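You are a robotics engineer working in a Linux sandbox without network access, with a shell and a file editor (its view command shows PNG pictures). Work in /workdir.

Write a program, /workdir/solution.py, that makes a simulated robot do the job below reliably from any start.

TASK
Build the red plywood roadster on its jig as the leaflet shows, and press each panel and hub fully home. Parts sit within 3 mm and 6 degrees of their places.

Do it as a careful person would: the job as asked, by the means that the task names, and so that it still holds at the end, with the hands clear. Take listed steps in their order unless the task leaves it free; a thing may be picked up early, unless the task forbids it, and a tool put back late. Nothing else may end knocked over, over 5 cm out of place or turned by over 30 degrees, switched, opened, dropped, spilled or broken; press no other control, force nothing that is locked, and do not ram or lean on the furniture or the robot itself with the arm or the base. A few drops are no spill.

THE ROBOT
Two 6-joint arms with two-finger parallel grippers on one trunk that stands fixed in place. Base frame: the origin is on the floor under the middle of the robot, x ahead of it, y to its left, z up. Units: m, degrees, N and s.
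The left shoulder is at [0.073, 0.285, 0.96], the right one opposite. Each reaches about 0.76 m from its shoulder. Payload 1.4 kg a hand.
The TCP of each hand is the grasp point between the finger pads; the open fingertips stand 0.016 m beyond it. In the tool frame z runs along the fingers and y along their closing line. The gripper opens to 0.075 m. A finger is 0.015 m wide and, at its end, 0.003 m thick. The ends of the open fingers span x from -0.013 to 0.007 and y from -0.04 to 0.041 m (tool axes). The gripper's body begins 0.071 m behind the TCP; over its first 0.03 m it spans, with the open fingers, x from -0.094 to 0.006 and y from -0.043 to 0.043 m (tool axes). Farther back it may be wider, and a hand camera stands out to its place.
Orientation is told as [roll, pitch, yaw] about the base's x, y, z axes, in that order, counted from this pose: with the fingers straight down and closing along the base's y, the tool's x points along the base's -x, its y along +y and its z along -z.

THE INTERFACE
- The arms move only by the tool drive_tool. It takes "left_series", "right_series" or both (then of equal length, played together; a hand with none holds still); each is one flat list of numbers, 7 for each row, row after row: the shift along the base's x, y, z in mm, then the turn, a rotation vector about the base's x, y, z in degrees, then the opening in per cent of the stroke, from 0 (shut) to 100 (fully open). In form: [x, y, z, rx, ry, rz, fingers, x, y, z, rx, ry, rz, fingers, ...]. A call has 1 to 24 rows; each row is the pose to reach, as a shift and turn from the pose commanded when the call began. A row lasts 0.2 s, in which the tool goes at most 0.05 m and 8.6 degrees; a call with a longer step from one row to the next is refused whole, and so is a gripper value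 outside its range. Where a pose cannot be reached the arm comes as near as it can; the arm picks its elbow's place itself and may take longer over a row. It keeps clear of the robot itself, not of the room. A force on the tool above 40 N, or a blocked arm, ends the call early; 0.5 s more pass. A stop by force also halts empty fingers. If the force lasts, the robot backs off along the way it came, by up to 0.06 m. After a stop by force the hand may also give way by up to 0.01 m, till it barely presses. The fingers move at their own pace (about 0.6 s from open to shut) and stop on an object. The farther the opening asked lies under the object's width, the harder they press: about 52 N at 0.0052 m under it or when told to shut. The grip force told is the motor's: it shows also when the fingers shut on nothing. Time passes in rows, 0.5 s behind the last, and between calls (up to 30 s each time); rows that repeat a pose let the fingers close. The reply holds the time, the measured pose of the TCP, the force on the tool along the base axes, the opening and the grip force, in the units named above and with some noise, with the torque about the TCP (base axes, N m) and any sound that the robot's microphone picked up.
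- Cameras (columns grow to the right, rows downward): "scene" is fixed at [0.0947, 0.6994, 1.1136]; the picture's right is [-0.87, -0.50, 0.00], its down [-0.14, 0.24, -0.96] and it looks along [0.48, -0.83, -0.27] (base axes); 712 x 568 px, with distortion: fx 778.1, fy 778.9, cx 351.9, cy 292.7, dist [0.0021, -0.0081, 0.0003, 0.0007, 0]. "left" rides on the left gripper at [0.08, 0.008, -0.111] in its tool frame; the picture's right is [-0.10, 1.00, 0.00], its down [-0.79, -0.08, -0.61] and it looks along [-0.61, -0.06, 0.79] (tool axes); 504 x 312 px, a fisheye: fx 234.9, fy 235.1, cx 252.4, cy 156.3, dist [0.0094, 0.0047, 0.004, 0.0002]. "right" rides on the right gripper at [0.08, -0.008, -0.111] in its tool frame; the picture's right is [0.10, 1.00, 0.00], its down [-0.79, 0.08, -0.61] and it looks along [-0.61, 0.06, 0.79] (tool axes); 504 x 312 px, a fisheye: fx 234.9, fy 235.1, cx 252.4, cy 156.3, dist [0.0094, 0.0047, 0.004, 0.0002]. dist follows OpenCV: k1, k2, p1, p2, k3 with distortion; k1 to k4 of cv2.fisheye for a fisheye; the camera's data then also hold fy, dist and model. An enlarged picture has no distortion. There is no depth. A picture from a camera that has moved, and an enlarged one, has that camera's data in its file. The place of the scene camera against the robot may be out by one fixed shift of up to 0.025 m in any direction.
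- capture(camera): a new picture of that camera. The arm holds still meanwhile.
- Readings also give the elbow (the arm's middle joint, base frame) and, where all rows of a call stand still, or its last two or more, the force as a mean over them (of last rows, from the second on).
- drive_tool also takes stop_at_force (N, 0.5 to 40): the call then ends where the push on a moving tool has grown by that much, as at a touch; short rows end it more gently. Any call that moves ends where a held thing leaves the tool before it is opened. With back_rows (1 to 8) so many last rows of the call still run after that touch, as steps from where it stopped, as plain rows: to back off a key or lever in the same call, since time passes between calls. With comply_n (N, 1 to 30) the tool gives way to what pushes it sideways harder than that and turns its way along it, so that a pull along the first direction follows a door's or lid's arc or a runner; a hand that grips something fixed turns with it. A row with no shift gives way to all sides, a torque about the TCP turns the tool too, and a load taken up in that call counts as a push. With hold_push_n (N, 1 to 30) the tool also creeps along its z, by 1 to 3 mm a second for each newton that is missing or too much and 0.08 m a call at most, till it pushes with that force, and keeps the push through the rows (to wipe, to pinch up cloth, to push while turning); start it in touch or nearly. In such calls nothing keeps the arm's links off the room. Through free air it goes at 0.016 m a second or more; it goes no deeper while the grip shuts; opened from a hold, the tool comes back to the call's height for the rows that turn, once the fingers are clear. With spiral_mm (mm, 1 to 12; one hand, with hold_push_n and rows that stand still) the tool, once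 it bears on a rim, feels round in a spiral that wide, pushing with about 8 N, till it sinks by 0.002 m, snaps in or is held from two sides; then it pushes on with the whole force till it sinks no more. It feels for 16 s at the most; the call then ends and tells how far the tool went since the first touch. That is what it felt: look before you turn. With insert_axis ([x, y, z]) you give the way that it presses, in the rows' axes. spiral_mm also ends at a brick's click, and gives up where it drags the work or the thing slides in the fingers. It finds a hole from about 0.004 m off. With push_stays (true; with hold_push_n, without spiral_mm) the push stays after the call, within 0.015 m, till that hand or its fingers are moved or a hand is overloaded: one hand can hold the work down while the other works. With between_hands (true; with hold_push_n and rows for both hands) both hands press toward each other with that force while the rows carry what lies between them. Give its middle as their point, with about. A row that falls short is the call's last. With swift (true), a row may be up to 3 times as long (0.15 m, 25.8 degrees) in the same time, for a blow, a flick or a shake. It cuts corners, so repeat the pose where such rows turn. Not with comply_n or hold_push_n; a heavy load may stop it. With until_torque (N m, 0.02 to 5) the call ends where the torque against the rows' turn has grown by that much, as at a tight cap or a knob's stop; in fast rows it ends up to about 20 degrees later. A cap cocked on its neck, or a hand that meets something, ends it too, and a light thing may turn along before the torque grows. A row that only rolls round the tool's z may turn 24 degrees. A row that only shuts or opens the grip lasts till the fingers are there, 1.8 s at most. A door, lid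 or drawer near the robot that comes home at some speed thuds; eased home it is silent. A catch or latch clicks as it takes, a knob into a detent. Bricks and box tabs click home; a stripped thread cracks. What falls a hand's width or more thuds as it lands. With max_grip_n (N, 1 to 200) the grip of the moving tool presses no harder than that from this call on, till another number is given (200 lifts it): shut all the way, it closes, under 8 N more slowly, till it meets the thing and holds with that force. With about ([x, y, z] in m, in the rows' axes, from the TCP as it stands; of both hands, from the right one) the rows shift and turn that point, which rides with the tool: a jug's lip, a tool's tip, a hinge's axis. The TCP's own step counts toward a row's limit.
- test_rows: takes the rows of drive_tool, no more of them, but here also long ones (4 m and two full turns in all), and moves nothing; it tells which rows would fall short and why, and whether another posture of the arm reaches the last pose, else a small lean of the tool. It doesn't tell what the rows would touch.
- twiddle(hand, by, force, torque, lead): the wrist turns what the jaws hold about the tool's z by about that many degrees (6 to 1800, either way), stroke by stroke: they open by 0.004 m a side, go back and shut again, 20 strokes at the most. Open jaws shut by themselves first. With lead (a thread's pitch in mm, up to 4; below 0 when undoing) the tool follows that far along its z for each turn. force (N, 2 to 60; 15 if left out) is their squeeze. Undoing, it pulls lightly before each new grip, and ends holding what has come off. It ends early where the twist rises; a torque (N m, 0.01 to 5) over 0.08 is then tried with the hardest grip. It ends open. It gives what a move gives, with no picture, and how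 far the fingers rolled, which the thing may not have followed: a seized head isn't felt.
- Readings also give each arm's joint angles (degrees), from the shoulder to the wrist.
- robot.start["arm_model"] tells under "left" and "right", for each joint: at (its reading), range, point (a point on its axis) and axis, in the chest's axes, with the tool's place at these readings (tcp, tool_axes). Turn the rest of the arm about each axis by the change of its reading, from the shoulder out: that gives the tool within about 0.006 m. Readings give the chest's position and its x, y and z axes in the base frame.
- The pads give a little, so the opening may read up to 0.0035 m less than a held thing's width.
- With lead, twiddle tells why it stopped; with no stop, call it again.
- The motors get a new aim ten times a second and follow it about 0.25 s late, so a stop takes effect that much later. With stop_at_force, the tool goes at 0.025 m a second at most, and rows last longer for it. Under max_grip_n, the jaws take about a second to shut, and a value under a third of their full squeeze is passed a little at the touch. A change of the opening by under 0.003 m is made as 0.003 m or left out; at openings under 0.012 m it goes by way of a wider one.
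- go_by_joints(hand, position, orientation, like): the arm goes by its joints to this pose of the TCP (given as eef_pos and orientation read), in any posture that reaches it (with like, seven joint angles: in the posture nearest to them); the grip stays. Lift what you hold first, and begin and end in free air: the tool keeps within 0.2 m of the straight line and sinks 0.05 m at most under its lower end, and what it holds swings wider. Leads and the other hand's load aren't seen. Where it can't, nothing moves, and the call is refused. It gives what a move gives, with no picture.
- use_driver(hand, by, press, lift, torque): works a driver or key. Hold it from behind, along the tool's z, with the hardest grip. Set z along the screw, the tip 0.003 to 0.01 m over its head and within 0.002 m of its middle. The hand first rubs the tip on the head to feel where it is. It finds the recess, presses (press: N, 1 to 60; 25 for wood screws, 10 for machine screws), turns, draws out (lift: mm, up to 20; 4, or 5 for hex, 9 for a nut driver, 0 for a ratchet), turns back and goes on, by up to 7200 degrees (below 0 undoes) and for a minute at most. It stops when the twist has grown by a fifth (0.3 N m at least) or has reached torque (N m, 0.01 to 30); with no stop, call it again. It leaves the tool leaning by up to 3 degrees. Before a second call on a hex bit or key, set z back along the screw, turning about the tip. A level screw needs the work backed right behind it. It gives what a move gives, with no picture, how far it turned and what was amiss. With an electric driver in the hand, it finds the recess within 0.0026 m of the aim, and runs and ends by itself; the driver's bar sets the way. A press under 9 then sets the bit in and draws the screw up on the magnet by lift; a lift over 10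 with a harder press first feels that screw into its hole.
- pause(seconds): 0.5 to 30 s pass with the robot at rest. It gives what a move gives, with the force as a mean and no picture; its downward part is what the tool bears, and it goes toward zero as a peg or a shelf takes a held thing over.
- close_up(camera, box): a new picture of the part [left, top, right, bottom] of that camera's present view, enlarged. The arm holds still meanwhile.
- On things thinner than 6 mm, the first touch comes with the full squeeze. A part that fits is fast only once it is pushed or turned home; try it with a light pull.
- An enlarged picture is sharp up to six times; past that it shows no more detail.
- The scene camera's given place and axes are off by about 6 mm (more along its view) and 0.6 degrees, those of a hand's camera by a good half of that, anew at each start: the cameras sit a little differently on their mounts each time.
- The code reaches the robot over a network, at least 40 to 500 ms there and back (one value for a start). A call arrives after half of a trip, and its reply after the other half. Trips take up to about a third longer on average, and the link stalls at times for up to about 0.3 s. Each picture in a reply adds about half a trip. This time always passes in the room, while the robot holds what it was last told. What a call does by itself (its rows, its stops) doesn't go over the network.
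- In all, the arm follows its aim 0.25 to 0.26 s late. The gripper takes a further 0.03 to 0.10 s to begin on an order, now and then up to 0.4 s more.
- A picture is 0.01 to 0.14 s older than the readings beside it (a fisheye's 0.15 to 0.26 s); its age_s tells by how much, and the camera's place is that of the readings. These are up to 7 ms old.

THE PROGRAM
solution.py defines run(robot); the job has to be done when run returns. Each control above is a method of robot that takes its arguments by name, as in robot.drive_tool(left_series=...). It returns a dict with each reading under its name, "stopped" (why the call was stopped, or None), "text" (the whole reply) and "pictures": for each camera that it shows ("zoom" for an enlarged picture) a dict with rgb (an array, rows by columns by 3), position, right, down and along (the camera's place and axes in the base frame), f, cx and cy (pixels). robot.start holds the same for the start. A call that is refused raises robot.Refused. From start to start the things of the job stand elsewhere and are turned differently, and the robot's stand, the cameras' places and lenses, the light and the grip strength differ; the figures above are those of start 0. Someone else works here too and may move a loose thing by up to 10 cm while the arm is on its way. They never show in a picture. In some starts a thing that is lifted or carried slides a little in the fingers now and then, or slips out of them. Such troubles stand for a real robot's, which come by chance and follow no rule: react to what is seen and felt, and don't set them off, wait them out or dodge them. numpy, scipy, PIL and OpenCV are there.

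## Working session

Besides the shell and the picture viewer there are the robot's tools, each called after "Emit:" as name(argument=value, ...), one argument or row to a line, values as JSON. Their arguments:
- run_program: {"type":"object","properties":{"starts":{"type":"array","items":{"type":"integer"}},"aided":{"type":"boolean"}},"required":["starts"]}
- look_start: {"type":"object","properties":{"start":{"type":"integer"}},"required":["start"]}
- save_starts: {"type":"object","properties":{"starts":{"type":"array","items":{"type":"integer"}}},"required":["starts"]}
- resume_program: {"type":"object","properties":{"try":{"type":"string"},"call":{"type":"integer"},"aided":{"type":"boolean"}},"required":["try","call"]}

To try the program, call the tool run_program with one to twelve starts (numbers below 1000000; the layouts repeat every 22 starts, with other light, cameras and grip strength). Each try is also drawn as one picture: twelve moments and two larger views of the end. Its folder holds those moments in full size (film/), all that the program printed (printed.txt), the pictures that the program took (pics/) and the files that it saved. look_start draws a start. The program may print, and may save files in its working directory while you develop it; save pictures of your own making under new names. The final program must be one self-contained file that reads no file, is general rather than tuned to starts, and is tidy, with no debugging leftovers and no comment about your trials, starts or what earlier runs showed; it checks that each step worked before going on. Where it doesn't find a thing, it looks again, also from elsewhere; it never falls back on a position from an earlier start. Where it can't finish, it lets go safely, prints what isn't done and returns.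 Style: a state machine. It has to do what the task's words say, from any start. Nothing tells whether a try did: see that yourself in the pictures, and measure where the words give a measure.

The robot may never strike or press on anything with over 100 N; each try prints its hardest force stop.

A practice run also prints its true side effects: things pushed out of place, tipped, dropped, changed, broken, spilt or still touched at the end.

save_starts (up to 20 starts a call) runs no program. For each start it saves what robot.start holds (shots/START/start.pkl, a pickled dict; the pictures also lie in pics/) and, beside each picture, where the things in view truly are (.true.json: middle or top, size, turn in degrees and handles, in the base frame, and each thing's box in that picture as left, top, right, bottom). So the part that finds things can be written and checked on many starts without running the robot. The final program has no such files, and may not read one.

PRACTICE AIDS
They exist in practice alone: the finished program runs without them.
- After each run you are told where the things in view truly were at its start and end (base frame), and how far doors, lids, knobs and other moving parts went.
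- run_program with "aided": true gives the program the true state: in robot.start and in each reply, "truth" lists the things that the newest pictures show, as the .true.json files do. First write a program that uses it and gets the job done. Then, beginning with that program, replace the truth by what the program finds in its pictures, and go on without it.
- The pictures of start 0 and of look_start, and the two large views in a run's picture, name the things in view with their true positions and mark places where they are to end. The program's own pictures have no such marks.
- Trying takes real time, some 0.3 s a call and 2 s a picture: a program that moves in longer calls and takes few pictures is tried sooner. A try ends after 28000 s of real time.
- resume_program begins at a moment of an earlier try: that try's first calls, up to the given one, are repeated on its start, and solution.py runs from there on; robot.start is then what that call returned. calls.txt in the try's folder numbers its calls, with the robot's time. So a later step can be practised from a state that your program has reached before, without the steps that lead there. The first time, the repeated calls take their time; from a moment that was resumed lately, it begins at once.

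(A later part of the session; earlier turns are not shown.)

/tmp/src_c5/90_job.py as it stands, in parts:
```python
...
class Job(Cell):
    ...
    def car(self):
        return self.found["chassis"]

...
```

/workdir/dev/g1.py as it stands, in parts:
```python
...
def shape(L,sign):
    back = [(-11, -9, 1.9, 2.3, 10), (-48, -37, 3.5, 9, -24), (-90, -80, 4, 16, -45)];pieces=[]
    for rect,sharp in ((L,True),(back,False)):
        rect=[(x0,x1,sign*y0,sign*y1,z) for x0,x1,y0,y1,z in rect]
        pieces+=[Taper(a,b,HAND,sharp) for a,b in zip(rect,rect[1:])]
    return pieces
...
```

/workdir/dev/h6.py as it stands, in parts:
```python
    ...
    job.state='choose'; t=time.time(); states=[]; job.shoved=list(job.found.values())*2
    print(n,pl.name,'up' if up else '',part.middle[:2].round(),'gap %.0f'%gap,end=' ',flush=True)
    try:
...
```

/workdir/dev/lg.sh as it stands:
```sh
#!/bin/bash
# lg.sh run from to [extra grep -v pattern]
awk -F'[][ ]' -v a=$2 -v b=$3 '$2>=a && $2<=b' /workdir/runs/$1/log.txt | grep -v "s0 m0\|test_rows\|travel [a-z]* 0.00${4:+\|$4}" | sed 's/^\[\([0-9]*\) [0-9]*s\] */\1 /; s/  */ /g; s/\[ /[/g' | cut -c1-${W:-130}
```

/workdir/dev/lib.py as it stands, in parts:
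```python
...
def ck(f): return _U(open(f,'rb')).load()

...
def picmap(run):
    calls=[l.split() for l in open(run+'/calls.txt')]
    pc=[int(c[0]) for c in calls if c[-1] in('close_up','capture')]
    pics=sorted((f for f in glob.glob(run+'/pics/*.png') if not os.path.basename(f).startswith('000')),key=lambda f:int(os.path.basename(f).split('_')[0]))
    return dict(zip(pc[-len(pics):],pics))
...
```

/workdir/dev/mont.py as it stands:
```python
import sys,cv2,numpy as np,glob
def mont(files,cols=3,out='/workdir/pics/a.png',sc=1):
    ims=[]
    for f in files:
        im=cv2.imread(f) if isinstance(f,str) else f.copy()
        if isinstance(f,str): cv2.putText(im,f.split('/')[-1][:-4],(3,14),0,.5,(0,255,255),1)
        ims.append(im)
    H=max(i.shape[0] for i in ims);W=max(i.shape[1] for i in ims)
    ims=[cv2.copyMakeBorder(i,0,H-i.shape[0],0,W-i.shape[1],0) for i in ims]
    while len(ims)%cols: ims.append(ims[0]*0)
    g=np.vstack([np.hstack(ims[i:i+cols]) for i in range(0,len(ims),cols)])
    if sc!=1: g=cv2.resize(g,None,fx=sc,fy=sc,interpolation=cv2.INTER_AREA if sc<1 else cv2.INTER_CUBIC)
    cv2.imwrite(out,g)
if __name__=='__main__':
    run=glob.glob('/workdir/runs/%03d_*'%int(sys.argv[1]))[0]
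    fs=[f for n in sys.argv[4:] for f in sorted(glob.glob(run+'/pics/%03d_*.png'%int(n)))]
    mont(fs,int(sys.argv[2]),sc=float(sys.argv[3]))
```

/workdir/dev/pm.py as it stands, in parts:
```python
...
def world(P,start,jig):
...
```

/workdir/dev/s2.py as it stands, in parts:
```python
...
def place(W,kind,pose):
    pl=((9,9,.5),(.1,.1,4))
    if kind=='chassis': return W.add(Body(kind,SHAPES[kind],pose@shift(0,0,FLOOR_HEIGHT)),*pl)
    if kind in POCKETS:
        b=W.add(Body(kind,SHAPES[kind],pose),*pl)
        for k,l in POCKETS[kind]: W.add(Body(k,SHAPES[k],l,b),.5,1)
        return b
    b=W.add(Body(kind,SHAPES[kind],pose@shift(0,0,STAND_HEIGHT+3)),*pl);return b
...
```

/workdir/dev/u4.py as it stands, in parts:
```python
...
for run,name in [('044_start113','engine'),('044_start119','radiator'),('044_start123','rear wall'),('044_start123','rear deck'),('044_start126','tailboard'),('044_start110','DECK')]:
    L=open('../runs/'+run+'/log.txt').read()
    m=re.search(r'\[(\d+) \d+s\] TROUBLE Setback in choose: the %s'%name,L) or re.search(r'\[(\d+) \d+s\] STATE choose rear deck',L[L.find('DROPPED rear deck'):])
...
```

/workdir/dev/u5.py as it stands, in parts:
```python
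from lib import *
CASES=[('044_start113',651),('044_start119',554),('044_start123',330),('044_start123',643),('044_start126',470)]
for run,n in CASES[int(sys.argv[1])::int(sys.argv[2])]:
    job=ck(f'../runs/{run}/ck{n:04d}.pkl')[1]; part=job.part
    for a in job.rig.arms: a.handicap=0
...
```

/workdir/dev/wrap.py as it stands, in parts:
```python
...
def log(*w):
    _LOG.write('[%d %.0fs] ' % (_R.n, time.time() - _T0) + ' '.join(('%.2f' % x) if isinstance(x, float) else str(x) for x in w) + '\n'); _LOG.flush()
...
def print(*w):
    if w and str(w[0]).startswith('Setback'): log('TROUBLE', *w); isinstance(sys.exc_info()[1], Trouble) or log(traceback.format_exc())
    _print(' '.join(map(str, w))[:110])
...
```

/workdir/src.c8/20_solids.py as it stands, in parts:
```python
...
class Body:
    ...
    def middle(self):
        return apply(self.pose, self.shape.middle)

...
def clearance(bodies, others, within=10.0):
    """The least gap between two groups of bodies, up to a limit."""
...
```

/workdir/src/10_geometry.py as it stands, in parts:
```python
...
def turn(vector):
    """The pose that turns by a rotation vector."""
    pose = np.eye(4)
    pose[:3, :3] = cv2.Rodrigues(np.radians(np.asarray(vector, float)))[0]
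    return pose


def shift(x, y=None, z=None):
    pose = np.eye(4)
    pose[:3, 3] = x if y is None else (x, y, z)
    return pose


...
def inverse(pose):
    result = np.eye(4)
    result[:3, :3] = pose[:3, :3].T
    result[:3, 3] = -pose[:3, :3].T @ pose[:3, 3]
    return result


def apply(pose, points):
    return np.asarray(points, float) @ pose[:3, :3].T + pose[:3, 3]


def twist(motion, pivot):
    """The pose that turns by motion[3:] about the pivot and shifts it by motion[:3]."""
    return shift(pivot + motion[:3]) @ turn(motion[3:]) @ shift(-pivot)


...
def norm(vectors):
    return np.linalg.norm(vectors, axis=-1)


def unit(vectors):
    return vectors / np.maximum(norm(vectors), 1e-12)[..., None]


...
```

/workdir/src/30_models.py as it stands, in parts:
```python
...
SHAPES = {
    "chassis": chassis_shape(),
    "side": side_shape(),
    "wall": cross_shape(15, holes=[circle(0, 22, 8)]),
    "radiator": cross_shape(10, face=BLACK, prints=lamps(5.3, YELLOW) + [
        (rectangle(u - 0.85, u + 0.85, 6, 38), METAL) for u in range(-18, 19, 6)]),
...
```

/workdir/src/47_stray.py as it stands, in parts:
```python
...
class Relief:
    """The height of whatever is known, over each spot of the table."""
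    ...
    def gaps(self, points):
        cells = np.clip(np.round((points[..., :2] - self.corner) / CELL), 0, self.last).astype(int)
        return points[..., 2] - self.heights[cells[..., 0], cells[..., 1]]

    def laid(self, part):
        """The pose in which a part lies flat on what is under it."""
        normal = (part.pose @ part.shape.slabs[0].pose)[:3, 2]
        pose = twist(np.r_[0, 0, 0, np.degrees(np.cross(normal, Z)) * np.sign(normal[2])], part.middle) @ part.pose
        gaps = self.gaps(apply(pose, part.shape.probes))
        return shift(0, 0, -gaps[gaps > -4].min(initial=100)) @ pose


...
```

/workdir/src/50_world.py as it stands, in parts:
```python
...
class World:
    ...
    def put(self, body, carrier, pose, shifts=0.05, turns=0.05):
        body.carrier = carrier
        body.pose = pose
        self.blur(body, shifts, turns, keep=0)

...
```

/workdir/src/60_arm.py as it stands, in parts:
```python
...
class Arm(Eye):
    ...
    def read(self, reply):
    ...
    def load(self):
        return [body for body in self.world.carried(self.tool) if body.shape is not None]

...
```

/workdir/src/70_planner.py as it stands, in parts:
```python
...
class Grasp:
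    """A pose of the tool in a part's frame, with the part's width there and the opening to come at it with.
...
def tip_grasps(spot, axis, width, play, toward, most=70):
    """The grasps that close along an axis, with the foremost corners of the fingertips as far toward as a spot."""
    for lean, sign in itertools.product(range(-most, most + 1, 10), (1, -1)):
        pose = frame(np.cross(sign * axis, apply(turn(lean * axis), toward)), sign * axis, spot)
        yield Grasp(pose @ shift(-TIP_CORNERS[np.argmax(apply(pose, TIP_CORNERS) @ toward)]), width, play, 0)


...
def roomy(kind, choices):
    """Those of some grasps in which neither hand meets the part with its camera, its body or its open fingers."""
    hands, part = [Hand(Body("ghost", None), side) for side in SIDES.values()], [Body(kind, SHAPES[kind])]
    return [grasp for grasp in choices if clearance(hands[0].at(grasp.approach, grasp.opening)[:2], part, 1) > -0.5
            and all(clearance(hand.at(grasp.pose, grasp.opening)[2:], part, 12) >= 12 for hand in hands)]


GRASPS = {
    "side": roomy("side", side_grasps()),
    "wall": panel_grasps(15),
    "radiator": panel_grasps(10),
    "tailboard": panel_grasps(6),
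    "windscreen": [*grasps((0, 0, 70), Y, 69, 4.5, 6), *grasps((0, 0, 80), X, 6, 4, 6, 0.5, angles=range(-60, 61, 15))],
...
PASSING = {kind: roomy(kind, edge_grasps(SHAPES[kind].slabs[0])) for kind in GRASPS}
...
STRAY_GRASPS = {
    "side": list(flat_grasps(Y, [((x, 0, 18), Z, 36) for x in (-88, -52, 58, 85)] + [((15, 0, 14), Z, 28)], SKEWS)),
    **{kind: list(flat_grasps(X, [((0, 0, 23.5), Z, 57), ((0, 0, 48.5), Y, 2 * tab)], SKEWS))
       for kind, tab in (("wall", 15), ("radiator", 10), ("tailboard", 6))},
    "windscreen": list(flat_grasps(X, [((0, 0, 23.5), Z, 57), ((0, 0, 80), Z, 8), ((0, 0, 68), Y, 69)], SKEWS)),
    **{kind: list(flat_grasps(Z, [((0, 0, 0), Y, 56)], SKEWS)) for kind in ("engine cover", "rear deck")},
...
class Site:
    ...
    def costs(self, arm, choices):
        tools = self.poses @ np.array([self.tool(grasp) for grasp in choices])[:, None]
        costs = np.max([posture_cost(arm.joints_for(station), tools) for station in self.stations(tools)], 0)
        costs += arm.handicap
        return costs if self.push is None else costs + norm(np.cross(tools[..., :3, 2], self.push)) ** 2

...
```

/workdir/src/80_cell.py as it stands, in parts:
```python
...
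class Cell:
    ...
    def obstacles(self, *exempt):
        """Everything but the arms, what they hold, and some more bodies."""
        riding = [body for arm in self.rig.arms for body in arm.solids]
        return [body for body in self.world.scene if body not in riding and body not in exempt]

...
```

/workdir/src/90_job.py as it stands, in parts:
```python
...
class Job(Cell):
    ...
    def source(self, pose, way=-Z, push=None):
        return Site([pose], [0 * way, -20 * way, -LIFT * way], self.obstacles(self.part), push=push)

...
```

View /tmp/m.png

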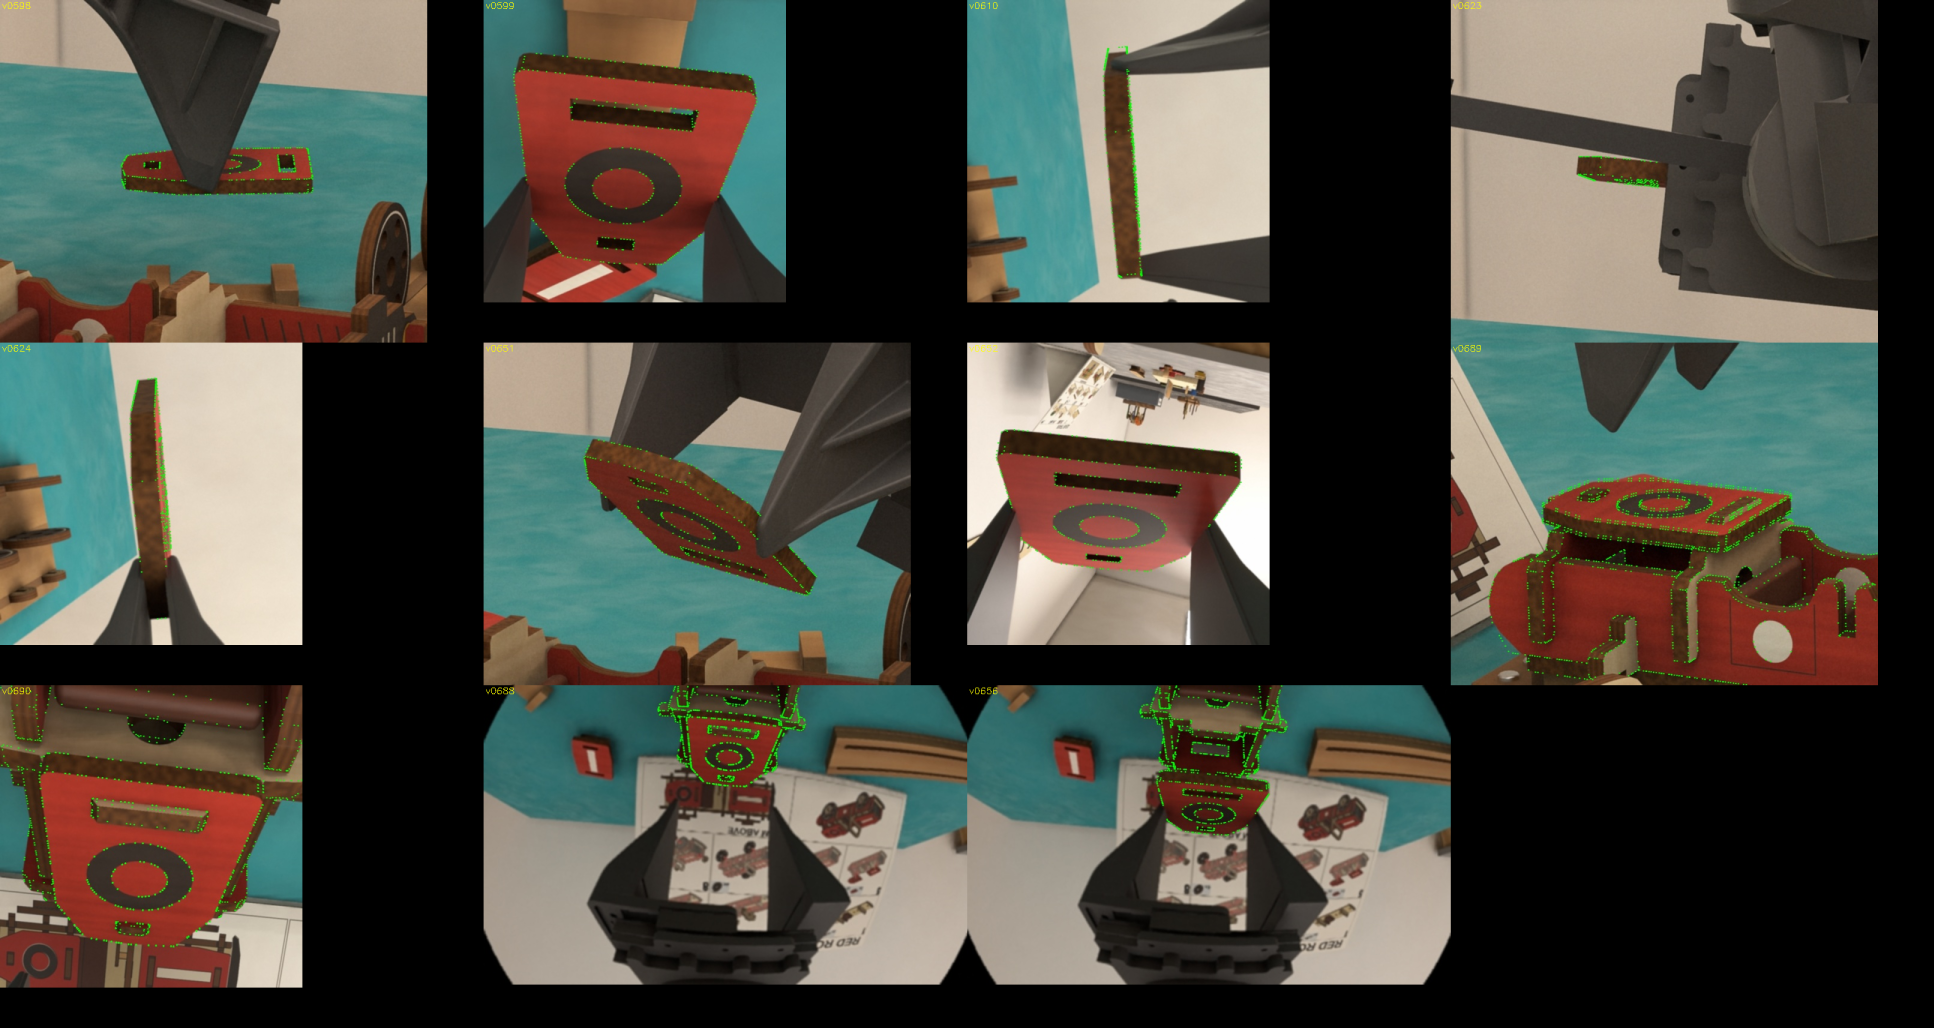

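```bash
cd /workdir/dev; sed -n 110,250p ../src/20_solids.py | grep -n "def clearance" -A28; cat > u6.py <<'E'
from lib import *
import re
# random flat resting poses
rng=np.random.default_rng(0); cases=[]
for run in sorted(glob.glob('../runs/042_*')):
    for m in re.finditer(r'\[(\d+) \d+s\] STATE pick (.*) t=',open(run+'/log.txt').read()):
        if rng.random()>0.45: continue
        job=ck(f'{run}/ck{int(m[1]):04d}.pkl')[1]; part=job.part
        if part.carrier.name=='table': continue
        a,b=part.middle,apply(job.car.pose,job.place.poses[0][:3,3]); obs=job.obstacles(part); rel=Relief(obs)
        job.world.put(part,job.world.table,part.pose)
        for _ in range(200):
            xy=a+(b-a)*rng.random()+rng.normal(0,45,3)
            part.pose=shift(xy[0],xy[1],900)@turn(rng.uniform(0,360)*Z)@turn(180*rng.integers(2)*X)@inverse(part.shape.slabs[0].pose)@shift(-part.shape.middle)
            part.pose=rel.laid(part); g=rel.gaps(apply(part.pose,part.shape.probes))
            if np.mean(g<0.7)>0.38 and part.middle[2]<765 and xy[0]>300 and clearance([part],obs[1:],3)>-0.3: break
        else: continue
        cases.append((f'{run}/ck{int(m[1]):04d}.pkl',part.pose))
for run,n in [('044_start113',651),('044_start119',554),('044_start123',330),('044_start123',643),('044_start126',470)]:
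    f=f'../runs/{run}/ck{n:04d}.pkl'; cases.append((f,ck(f)[1].part.pose))
pickle.dump(cases,open('rest.pkl','wb')); print(len(cases))
E
export OMP_NUM_THREADS=1; python3 u6.py; cat > u7.py <<'E'
from lib import *
cases=pickle.load(open('rest.pkl','rb'))
if len(sys.argv)>3: exec(open(sys.argv[3]).read())
for i,(f,pose) in list(enumerate(cases))[int(sys.argv[1])::int(sys.argv[2])]:
    job=ck(f)[1]; part=job.part; job.world.put(part,job.world.table,pose)
    for a in job.rig.arms: a.handicap=0
    t=time.time(); src=job.source(pose)
    ch=GRASPS[part.name]+PASSING[part.name]+stray_grasps(part.name) if 'stray_grasps' in globals() else GRASPS[part.name]+PASSING[part.name]+roomy(part.name,STRAY_GRASPS.get(part.name,[]))
    holds=[h for arm in job.rig.arms for h in src.holds(arm,ch,1)]
    reach=sum(np.isfinite(src.costs(arm,ch)).sum() for arm in job.rig.arms)
    h=min(holds,key=lambda h:h.cost,default=None)
    print(i,part.name,part.middle.round(),'reach',reach,'of',len(ch),'gap %.0f'%clearance([part],src.obstacles[1:],60),'NONE' if not h else 'ok %.1f w%.0f'%(h.cost,h.grasp.width),'%.0fs'%(time.time()-t),flush=True)
E
python3 u7.py 0 2 > /tmp/a.txt 2>&1 & python3 u7.py 1 2 > /tmp/b.txt; wait; cat /tmp/a.txt /tmp/b.txt | sort -n > /tmp/old.txt; grep -c ok /tmp/old.txt; grep NONE /tmp/old.txt
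```

```text
109:def clearance(bodies, others, within=10.0):
110-    """The least gap between two groups of bodies, up to a limit."""
111-    for other in others:
112-        near = [body for body in bodies
113-                if norm(body.middle - other.middle) < body.shape.radius + other.shape.radius + within]
114-        if near and within > 0:
115-            within = other.distance(np.vstack([body.probes for body in near]), within)
116-            within = min(body.distance(other.probes, within) for body in near) if other.name != "table" else within
117-    return within
118-
119-
120-def cast(bodies, origin, rays):
121-    """Depth, material, normal and body number of the first thing on each ray."""
122-    depth, colour = np.full(len(rays), np.inf), np.zeros(len(rays), np.uint8)
123-    normal, owner = np.zeros_like(rays), np.full(len(rays), -1)
124-    for number, body in enumerate(bodies):
125-        to = body.middle - origin
126-        near = np.flatnonzero(norm(np.cross(rays, to)) < body.shape.radius)
127-        for slab in body.shape.slabs if len(near) else ():
128-            pose = body.pose @ slab.pose
129-            hit, reach, material, facing = slab.hit(apply(inverse(pose), origin), rays[near] @ pose[:3, :3],
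130-                                                    depth[near])
131-            hit = near[hit]
132-            depth[hit], colour[hit], normal[hit], owner[hit] = reach, material, facing @ pose[:3, :3].T, number
133-    return depth, colour, normal, owner
134-
135-
136-def shaded(colour, normal):
137-    return COLOURS[colour] * (0.66 + 0.34 * normal[:, 2:])
5
0
0 engine cover [ 465. -180.  743.] reach 241 of 734 gap 2 NONE 1s
1 radiator [375. 288. 755.] reach 115 of 420 gap 1 NONE 0s
2 wall [448. 365. 761.] reach 90 of 430 gap -0 NONE 0s
3 rear deck [527.  14. 751.] reach 169 of 884 gap 1 NONE 0s
4 tailboard [551. 193. 743.] reach 103 of 414 gap 3 NONE 0s
```

```bash
cd /workdir/dev; sed -i 's/shift(xy\[0\],xy\[1\],900)/shift(xy[0],xy[1],835)/' u6.py; export OMP_NUM_THREADS=1; python3 u6.py; python3 u7.py 0 2 > /tmp/a.txt 2>&1 & python3 u7.py 1 2 > /tmp/b.txt; wait; cat /tmp/a.txt /tmp/b.txt | sort -n > /tmp/old.txt; grep -c ok /tmp/old.txt; grep NONE /tmp/old.txt
```

```text
96
80
30 wall [435. 271. 761.] reach 126 of 430 gap -0 NONE 0s
31 rear deck [664. -33. 743.] reach 38 of 884 gap 30 NONE 0s
32 engine cover [505.  23. 743.] reach 241 of 734 gap 1 NONE 1s
33 wheel [685.  96. 743.] reach 245 of 1334 gap 7 NONE 0s
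36 side [701. 181. 743.] reach 170 of 1396 gap 1 NONE 1s
39 rear deck [ 744. -135.  743.] reach 12 of 884 gap 23 NONE 0s
46 wall [493.  74. 743.] reach 108 of 430 gap 4 NONE 0s
47 tailboard [453.  79. 743.] reach 100 of 414 gap 0 NONE 0s
64 side [742. 302. 743.] reach 36 of 1396 gap 12 NONE 1s
65 wall [513. 177. 743.] reach 90 of 430 gap 1 NONE 0s
67 rear deck [644. -21. 743.] reach 106 of 884 gap 11 NONE 0s
91 engine cover [ 465. -180.  743.] reach 241 of 734 gap 2 NONE 1s
92 radiator [375. 288. 755.] reach 115 of 420 gap 1 NONE 0s
93 wall [448. 365. 761.] reach 90 of 430 gap -0 NONE 0s
94 rear deck [527.  14. 751.] reach 169 of 884 gap 1 NONE 0s
95 tailboard [551. 193. 743.] reach 103 of 414 gap 3 NONE 0s
```

```bash
cd /workdir/dev; cat > u8.py <<'E'
import functools
def spans(slab):
    """The ways across a cut-out from an edge to one that is parallel to it: middle, direction and width."""
    found = {}
    for start, run, normal in zip(slab.starts, slab.runs, slab.normals):
        count = int(norm(run) / 18 + 0.8)
        for spot in start + (np.arange(count)[:, None] + 0.5) / max(count, 1) * run:
            inside = np.r_[spot - 0.1 * normal, 0]
            for other, width in [(k, (spot - slab.starts[k]) @ normal) for k in np.flatnonzero(slab.normals @ normal < -0.985)]:
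                end = spot - width * normal
                along = (end - slab.starts[other]) @ unit(slab.runs[other])
                if 5 < width < 62 and 2 < along < norm(slab.runs[other]) - 2:
                    middle = (spot + end) / 2
                    found.setdefault((*np.round(middle / 12), round(width / 3)), (apply(slab.pose, (*middle, 0)), slab.pose[:3, :2] @ normal, width))
    return list(found.values())
@functools.cache
def stray_grasps(kind):
    slab = SHAPES[kind].slabs[0]; normal = slab.pose[:3, 2]
    if kind in('hub','wheel'): return roomy(kind, STRAY_GRASPS.get(kind, []))
    out = []
    for (spot, axis, width), sign, (skew, play) in itertools.product(spans(slab), (1, -1), ((0, 2), (0, 5), (15, 10), (-15, 10), (30, 15), (-30, 15))):
        if skew and width < 25: continue
        swing = twist(np.r_[0, 0, 0, skew * normal], np.array(spot))
        for grasp in tip_grasps(spot + 1.6 * sign * normal, axis, width, 0, sign * normal):
            out.append(Grasp(grasp.pose, width, play, abs(skew) / 5 + 4 / play, swing @ grasp.pose, False))
    t=time.time(); r=roomy(kind, out); print('#',kind,len(spans(slab)),len(out),len(r),sorted({round(g.width) for g in r}),'%.0fs'%(time.time()-t)); return r
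hard={30,31,32,33,36,39,46,47,64,65,67,91,92,93,94,95}
cases=[c for i,c in enumerate(cases) if i in hard]
E
export OMP_NUM_THREADS=1; python3 u7.py 0 2 u8.py > /tmp/a.txt 2>&1 & python3 u7.py 1 2 u8.py > /tmp/b.txt; wait; cat /tmp/a.txt /tmp/b.txt | sort -nu -k1,1 -s| cat; grep -h "#" /tmp/a.txt /tmp/b.txt | sort -u
```

```text
# wall 9 2280 890 [7, 30, 44, 57, 60] 1s
1 rear deck [664. -33. 743.] reach 55 of 1686 gap 30 ok 6.1 w7 1s
2 engine cover [505.  23. 743.] reach 494 of 1568 gap 1 ok 4.9 w8 2s
3 wheel [685.  96. 743.] reach 245 of 1334 gap 7 NONE 1s
4 side [701. 181. 743.] reach 202 of 3616 gap 1 ok 10.7 w7 5s
5 rear deck [ 744. -135.  743.] reach 39 of 1686 gap 23 ok 10.0 w56 0s
6 wall [493.  74. 743.] reach 275 of 1002 gap 4 ok 5.5 w7 0s
7 tailboard [453.  79. 743.] reach 496 of 1690 gap 0 ok 8.9 w7 2s
8 side [742. 302. 743.] reach 48 of 3616 gap 12 ok 11.4 w7 0s
9 wall [513. 177. 743.] reach 233 of 1002 gap 1 ok 4.4 w44 1s
10 rear deck [644. -21. 743.] reach 187 of 1686 gap 11 ok 4.2 w56 1s
11 engine cover [ 465. -180.  743.] reach 440 of 1568 gap 2 ok 5.2 w8 2s
12 radiator [375. 288. 755.] reach 326 of 1049 gap 1 ok 4.0 w44 1s
13 wall [448. 365. 761.] reach 244 of 1002 gap -0 ok 6.2 w7 0s
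14 rear deck [527.  14. 751.] reach 319 of 1686 gap 1 ok 4.8 w7 1s
15 tailboard [551. 193. 743.] reach 438 of 1690 gap 3 ok 4.6 w7 0s
# engine cover 15 3240 1090 [8, 56, 60] 1s
# radiator 9 2040 949 [7, 20, 44, 57, 60] 1s
# rear deck 9 2040 1074 [7, 50, 56] 1s
# side 28 7920 3227 [7, 16, 25, 35, 36, 40, 51, 54, 61] 4s
# tailboard 11 2760 1596 [7, 12, 44, 57, 60] 1s
# wall 9 2280 890 [7, 30, 44, 57, 60] 1s
```

```bash
cd /workdir; for r in "044_start123 1252 1400" "044_start115 1404 1540"; do W=110 dev/lg.sh $r "see \|servo\|travel" | awk '/confirm/{if($3>m)m=$3;next}{if(m)printf "  best %s\n",m; m=0; print}' | tr '\n' ';' | cut -c1-1900; echo; echo; done; cd dev; python3 - <<'E'
from lib import *
ims=[]
for run,n in(('044_start123',1252),('044_start115',1404)):
    pm=picmap('../runs/'+run); ks=[k for k in sorted(pm) if k>n and 'zoom' not in pm[k]]
    print(run,[(k,pm[k][-9:]) for k in ks[:9]])
    for k in ks[2:5]: ims.append(cv2.resize(cv2.imread(pm[k]),(660,440),interpolation=cv2.INTER_CUBIC))
cv2.imwrite('/tmp/m.png',np.vstack([np.hstack(ims[:3]),np.hstack(ims[3:])]))
E
```

```text
1252 DROPPED hub [494.72 19.57 899.14];1254 TROUBLE Setback in offer: the hub has slipped out of the fingers;1254 STATE recover rear left hub t=1839;1254 STATE search rear left hub t=1839;  best 0.11;1281 spot [519.6 0.09 756.02] 55;  best 0.21;1283 spot [441.69 345.35 759.18] 55;  best 0.13;1286 spot [559.72 7.24 745.86] 55;  best 0.18;1288 spot [446.67 387.88 762.6 ] 55;  best 0.17;1300 spot [526.36 -4.88 755.88] 55;  best 0.26;1303 spot [496.16 5.53 763.6 ] 55;  best 0.25;1304 spot [452.01 345.55 758.91] 55;  best 0.17;1306 spot [463.12 377.53 757.16] 55;  best 0.16;1318 spot [513.46 12.6 747.75] 55;  best 0.19;1321 spot [555.36 6.87 747.31] 55;  best 0.16;1323 spot [466.95 362.9 756.28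] 55;  best 0.17;1325 spot [443.86 339.01 756.08] 55;  best 0.16;1336 spot [440.33 347.08 759.47] 55;  best 0.13;1338 spot [459.38 377.3 761.22] 55;  best 0.17;1341 spot [544.1 -1.14 755.07] 55;  best 0.26;1344 spot [497.88 1.07 761.79] 55;  best 0.26;1356 spot [527.77 -3.4 756.72] 55;  best 0.18;1359 spot [495.64 5.45 762.72] 55;  best 0.30;1362 spot [562.12 5.54 747.24] 55;  best 0.24;1363 spot [435.85 350.48 765. ] 55;  best 0.13;1363 TROUBLE Setback in search: the hub is nowhere to be seen;1363 STATE recover rear left hub t=2037;1363 STATE search rear left hub t=2037;  best 0.12;1388 spot [523.17 -1.93 754.8 ] 55;  best 0.19;1390 spot [444.65 345.78 758.44] 55;  best 0.13;1393 spot [495.71 6.17 764.11] 55;  best 0.22;1395 spot [464.37 369.36 759.07] 55;


1404 DROPPED hub [538.48 -228.33 821.28];1406 TROUBLE Setback in offer: the hub has slipped out of the fingers;1406 STATE recover rear right hub t=2200;1406 STATE search rear right hub t=2200;  best 0.02;1432 spot [657.17 -283.48 748.47] 55;  best 0.16;1435 spot [580.83 -248.21 751.35] 55;  best 0.08;1438 spot [546.05 -248.79 751.55] 55;  best 0.07;1441 spot [638.23 -280.37 751.39] 55;  best 0.19;1453 spot [656.7 -285.19 748.75] 55;  best 0.21;1456 spot [579.25 -243.09 751.89] 55;  best 0.17;1459 spot [626.79 -262.31 759.64] 55;  best 0.14;1462 spot [543.36 -251.63 750.51] 55;  best 0.05;1474 spot [644.32 -280.45 749.65] 55;  best 0.14;1477 spot [651.07 -245.36 748.26] 55;  best 0.11;1480 spot [543.21 -246.58 754.29] 55;  best 0.02;1483 spot [576.44 -242.43 753.59] 55;  best 0.14;1495 spot [646.24 -280.36 751.95] 55;  best 0.15;1497 spot [576.51 -246.74 752.07] 55;  best 0.04;1500 spot [644.29 -244.63 752.91] 55;  best 0.14;1502 spot [540.8 -251.78 752.66] 55;  best 0.03;1514 spot [644.08 -279.76 750.04] 55;  best 0.13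;1517 spot [579.07 -245.23 752.13] 55;  best 0.05;1520 spot [641.79 -244.21 753.06] 55;  best 0.14;1521 spot [546.36 -250.21 752.68] 55;1521 TROUBLE Setback in search: the hub is nowhere to be seen;1521 STATE recover rear right hub t=2422;1521 STATE search rear right hub t=2422;


044_start123 [(1262, '_left.png'), (1266, 'right.png'), (1273, '_left.png'), (1277, 'right.png'), (1278, 'scene.png'), (1292, '_left.png'), (1296, 'right.png'), (1297, 'scene.png'), (1310, '_left.png')]
044_start115 [(1413, '_left.png'), (1417, 'right.png'), (1424, '_left.png'), (1428, 'right.png'), (1429, 'scene.png'), (1445, '_left.png'), (1449, 'right.png'), (1450, 'scene.png'), (1466, '_left.png')]
```

View /tmp/m.png

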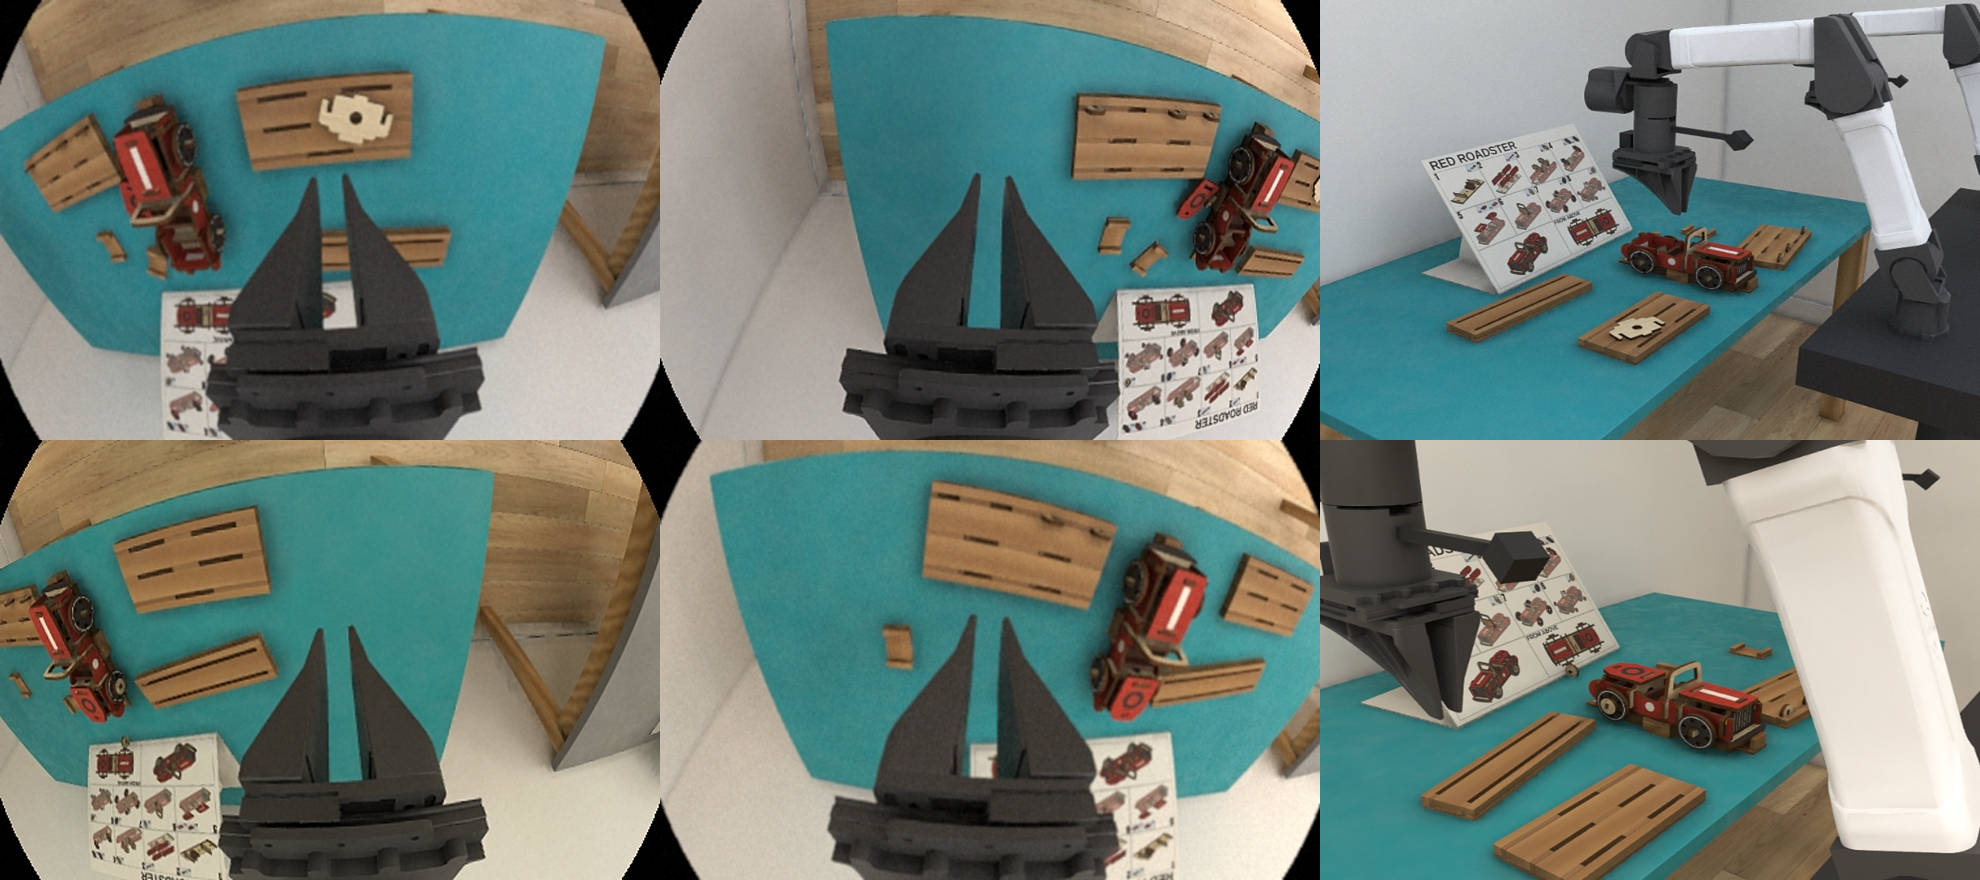

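```bash
cd /workdir; wc -l src/*; cat build.sh; cat dev/u8.py; cat dev/u7.py
```

```text
    97 src/10_geometry.py
   248 src/20_solids.py
   141 src/30_models.py
   208 src/40_vision.py
    73 src/45_search.py
   134 src/47_stray.py
    99 src/50_world.py
    81 src/55_kinematics.py
   311 src/60_arm.py
   363 src/70_planner.py
   251 src/80_cell.py
   566 src/90_job.py
  2572 total
#!/bin/bash
# build.sh final | build.sh "dict(ck=..., until=...)" [experiment.py]
cd /workdir
python3 - "$@" <<'PY'
import sys,glob,re
src='\n\n'.join(open(f).read().strip('\n')+'\n' for f in sorted(glob.glob('src/*.py')))
if sys.argv[1]!='final':
    src+='\nOPT = '+sys.argv[1]+'\n'+(open(sys.argv[2]).read() if len(sys.argv)>2 else '')+open('dev/wrap.py').read()
else:
    src=re.sub(r'(?m)^ *note\(.*\)\n','',src); assert 'note(' not in src
compile(src,'solution.py','exec');open('solution.py','w').write(src)
PY
import functools
def spans(slab):
    """The ways across a cut-out from an edge to one that is parallel to it: middle, direction and width."""
    found = {}
    for start, run, normal in zip(slab.starts, slab.runs, slab.normals):
        count = int(norm(run) / 18 + 0.8)
        for spot in start + (np.arange(count)[:, None] + 0.5) / max(count, 1) * run:
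            inside = np.r_[spot - 0.1 * normal, 0]
            for other, width in [(k, (spot - slab.starts[k]) @ normal) for k in np.flatnonzero(slab.normals @ normal < -0.985)]:
                end = spot - width * normal
                along = (end - slab.starts[other]) @ unit(slab.runs[other])
                if 5 < width < 62 and 2 < along < norm(slab.runs[other]) - 2:
                    middle = (spot + end) / 2
                    found.setdefault((*np.round(middle / 12), round(width / 3)), (apply(slab.pose, (*middle, 0)), slab.pose[:3, :2] @ normal, width))
    return list(found.values())
@functools.cache
def stray_grasps(kind):
    slab = SHAPES[kind].slabs[0]; normal = slab.pose[:3, 2]
    if kind in('hub','wheel'): return roomy(kind, STRAY_GRASPS.get(kind, []))
    out = []
    for (spot, axis, width), sign, (skew, play) in itertools.product(spans(slab), (1, -1), ((0, 2), (0, 5), (15, 10), (-15, 10), (30, 15), (-30, 15))):
        if skew and width < 25: continue
        swing = twist(np.r_[0, 0, 0, skew * normal], np.array(spot))
        for grasp in tip_grasps(spot + 1.6 * sign * normal, axis, width, 0, sign * normal):
            out.append(Grasp(grasp.pose, width, play, abs(skew) / 5 + 4 / play, swing @ grasp.pose, False))
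    t=time.time(); r=roomy(kind, out); print('#',kind,len(spans(slab)),len(out),len(r),sorted({round(g.width) for g in r}),'%.0fs'%(time.time()-t)); return r
hard={30,31,32,33,36,39,46,47,64,65,67,91,92,93,94,95}
cases=[c for i,c in enumerate(cases) if i in hard]
from lib import *
cases=pickle.load(open('rest.pkl','rb'))
if len(sys.argv)>3: exec(open(sys.argv[3]).read())
for i,(f,pose) in list(enumerate(cases))[int(sys.argv[1])::int(sys.argv[2])]:
    job=ck(f)[1]; part=job.part; job.world.put(part,job.world.table,pose)
    for a in job.rig.arms: a.handicap=0
    t=time.time(); src=job.source(pose)
    ch=GRASPS[part.name]+PASSING[part.name]+stray_grasps(part.name) if 'stray_grasps' in globals() else GRASPS[part.name]+PASSING[part.name]+roomy(part.name,STRAY_GRASPS.get(part.name,[]))
    holds=[h for arm in job.rig.arms for h in src.holds(arm,ch,1)]
    reach=sum(np.isfinite(src.costs(arm,ch)).sum() for arm in job.rig.arms)
    h=min(holds,key=lambda h:h.cost,default=None)
    print(i,part.name,part.middle.round(),'reach',reach,'of',len(ch),'gap %.0f'%clearance([part],src.obstacles[1:],60),'NONE' if not h else 'ok %.1f w%.0f'%(h.cost,h.grasp.width),'%.0fs'%(time.time()-t),flush=True)
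```

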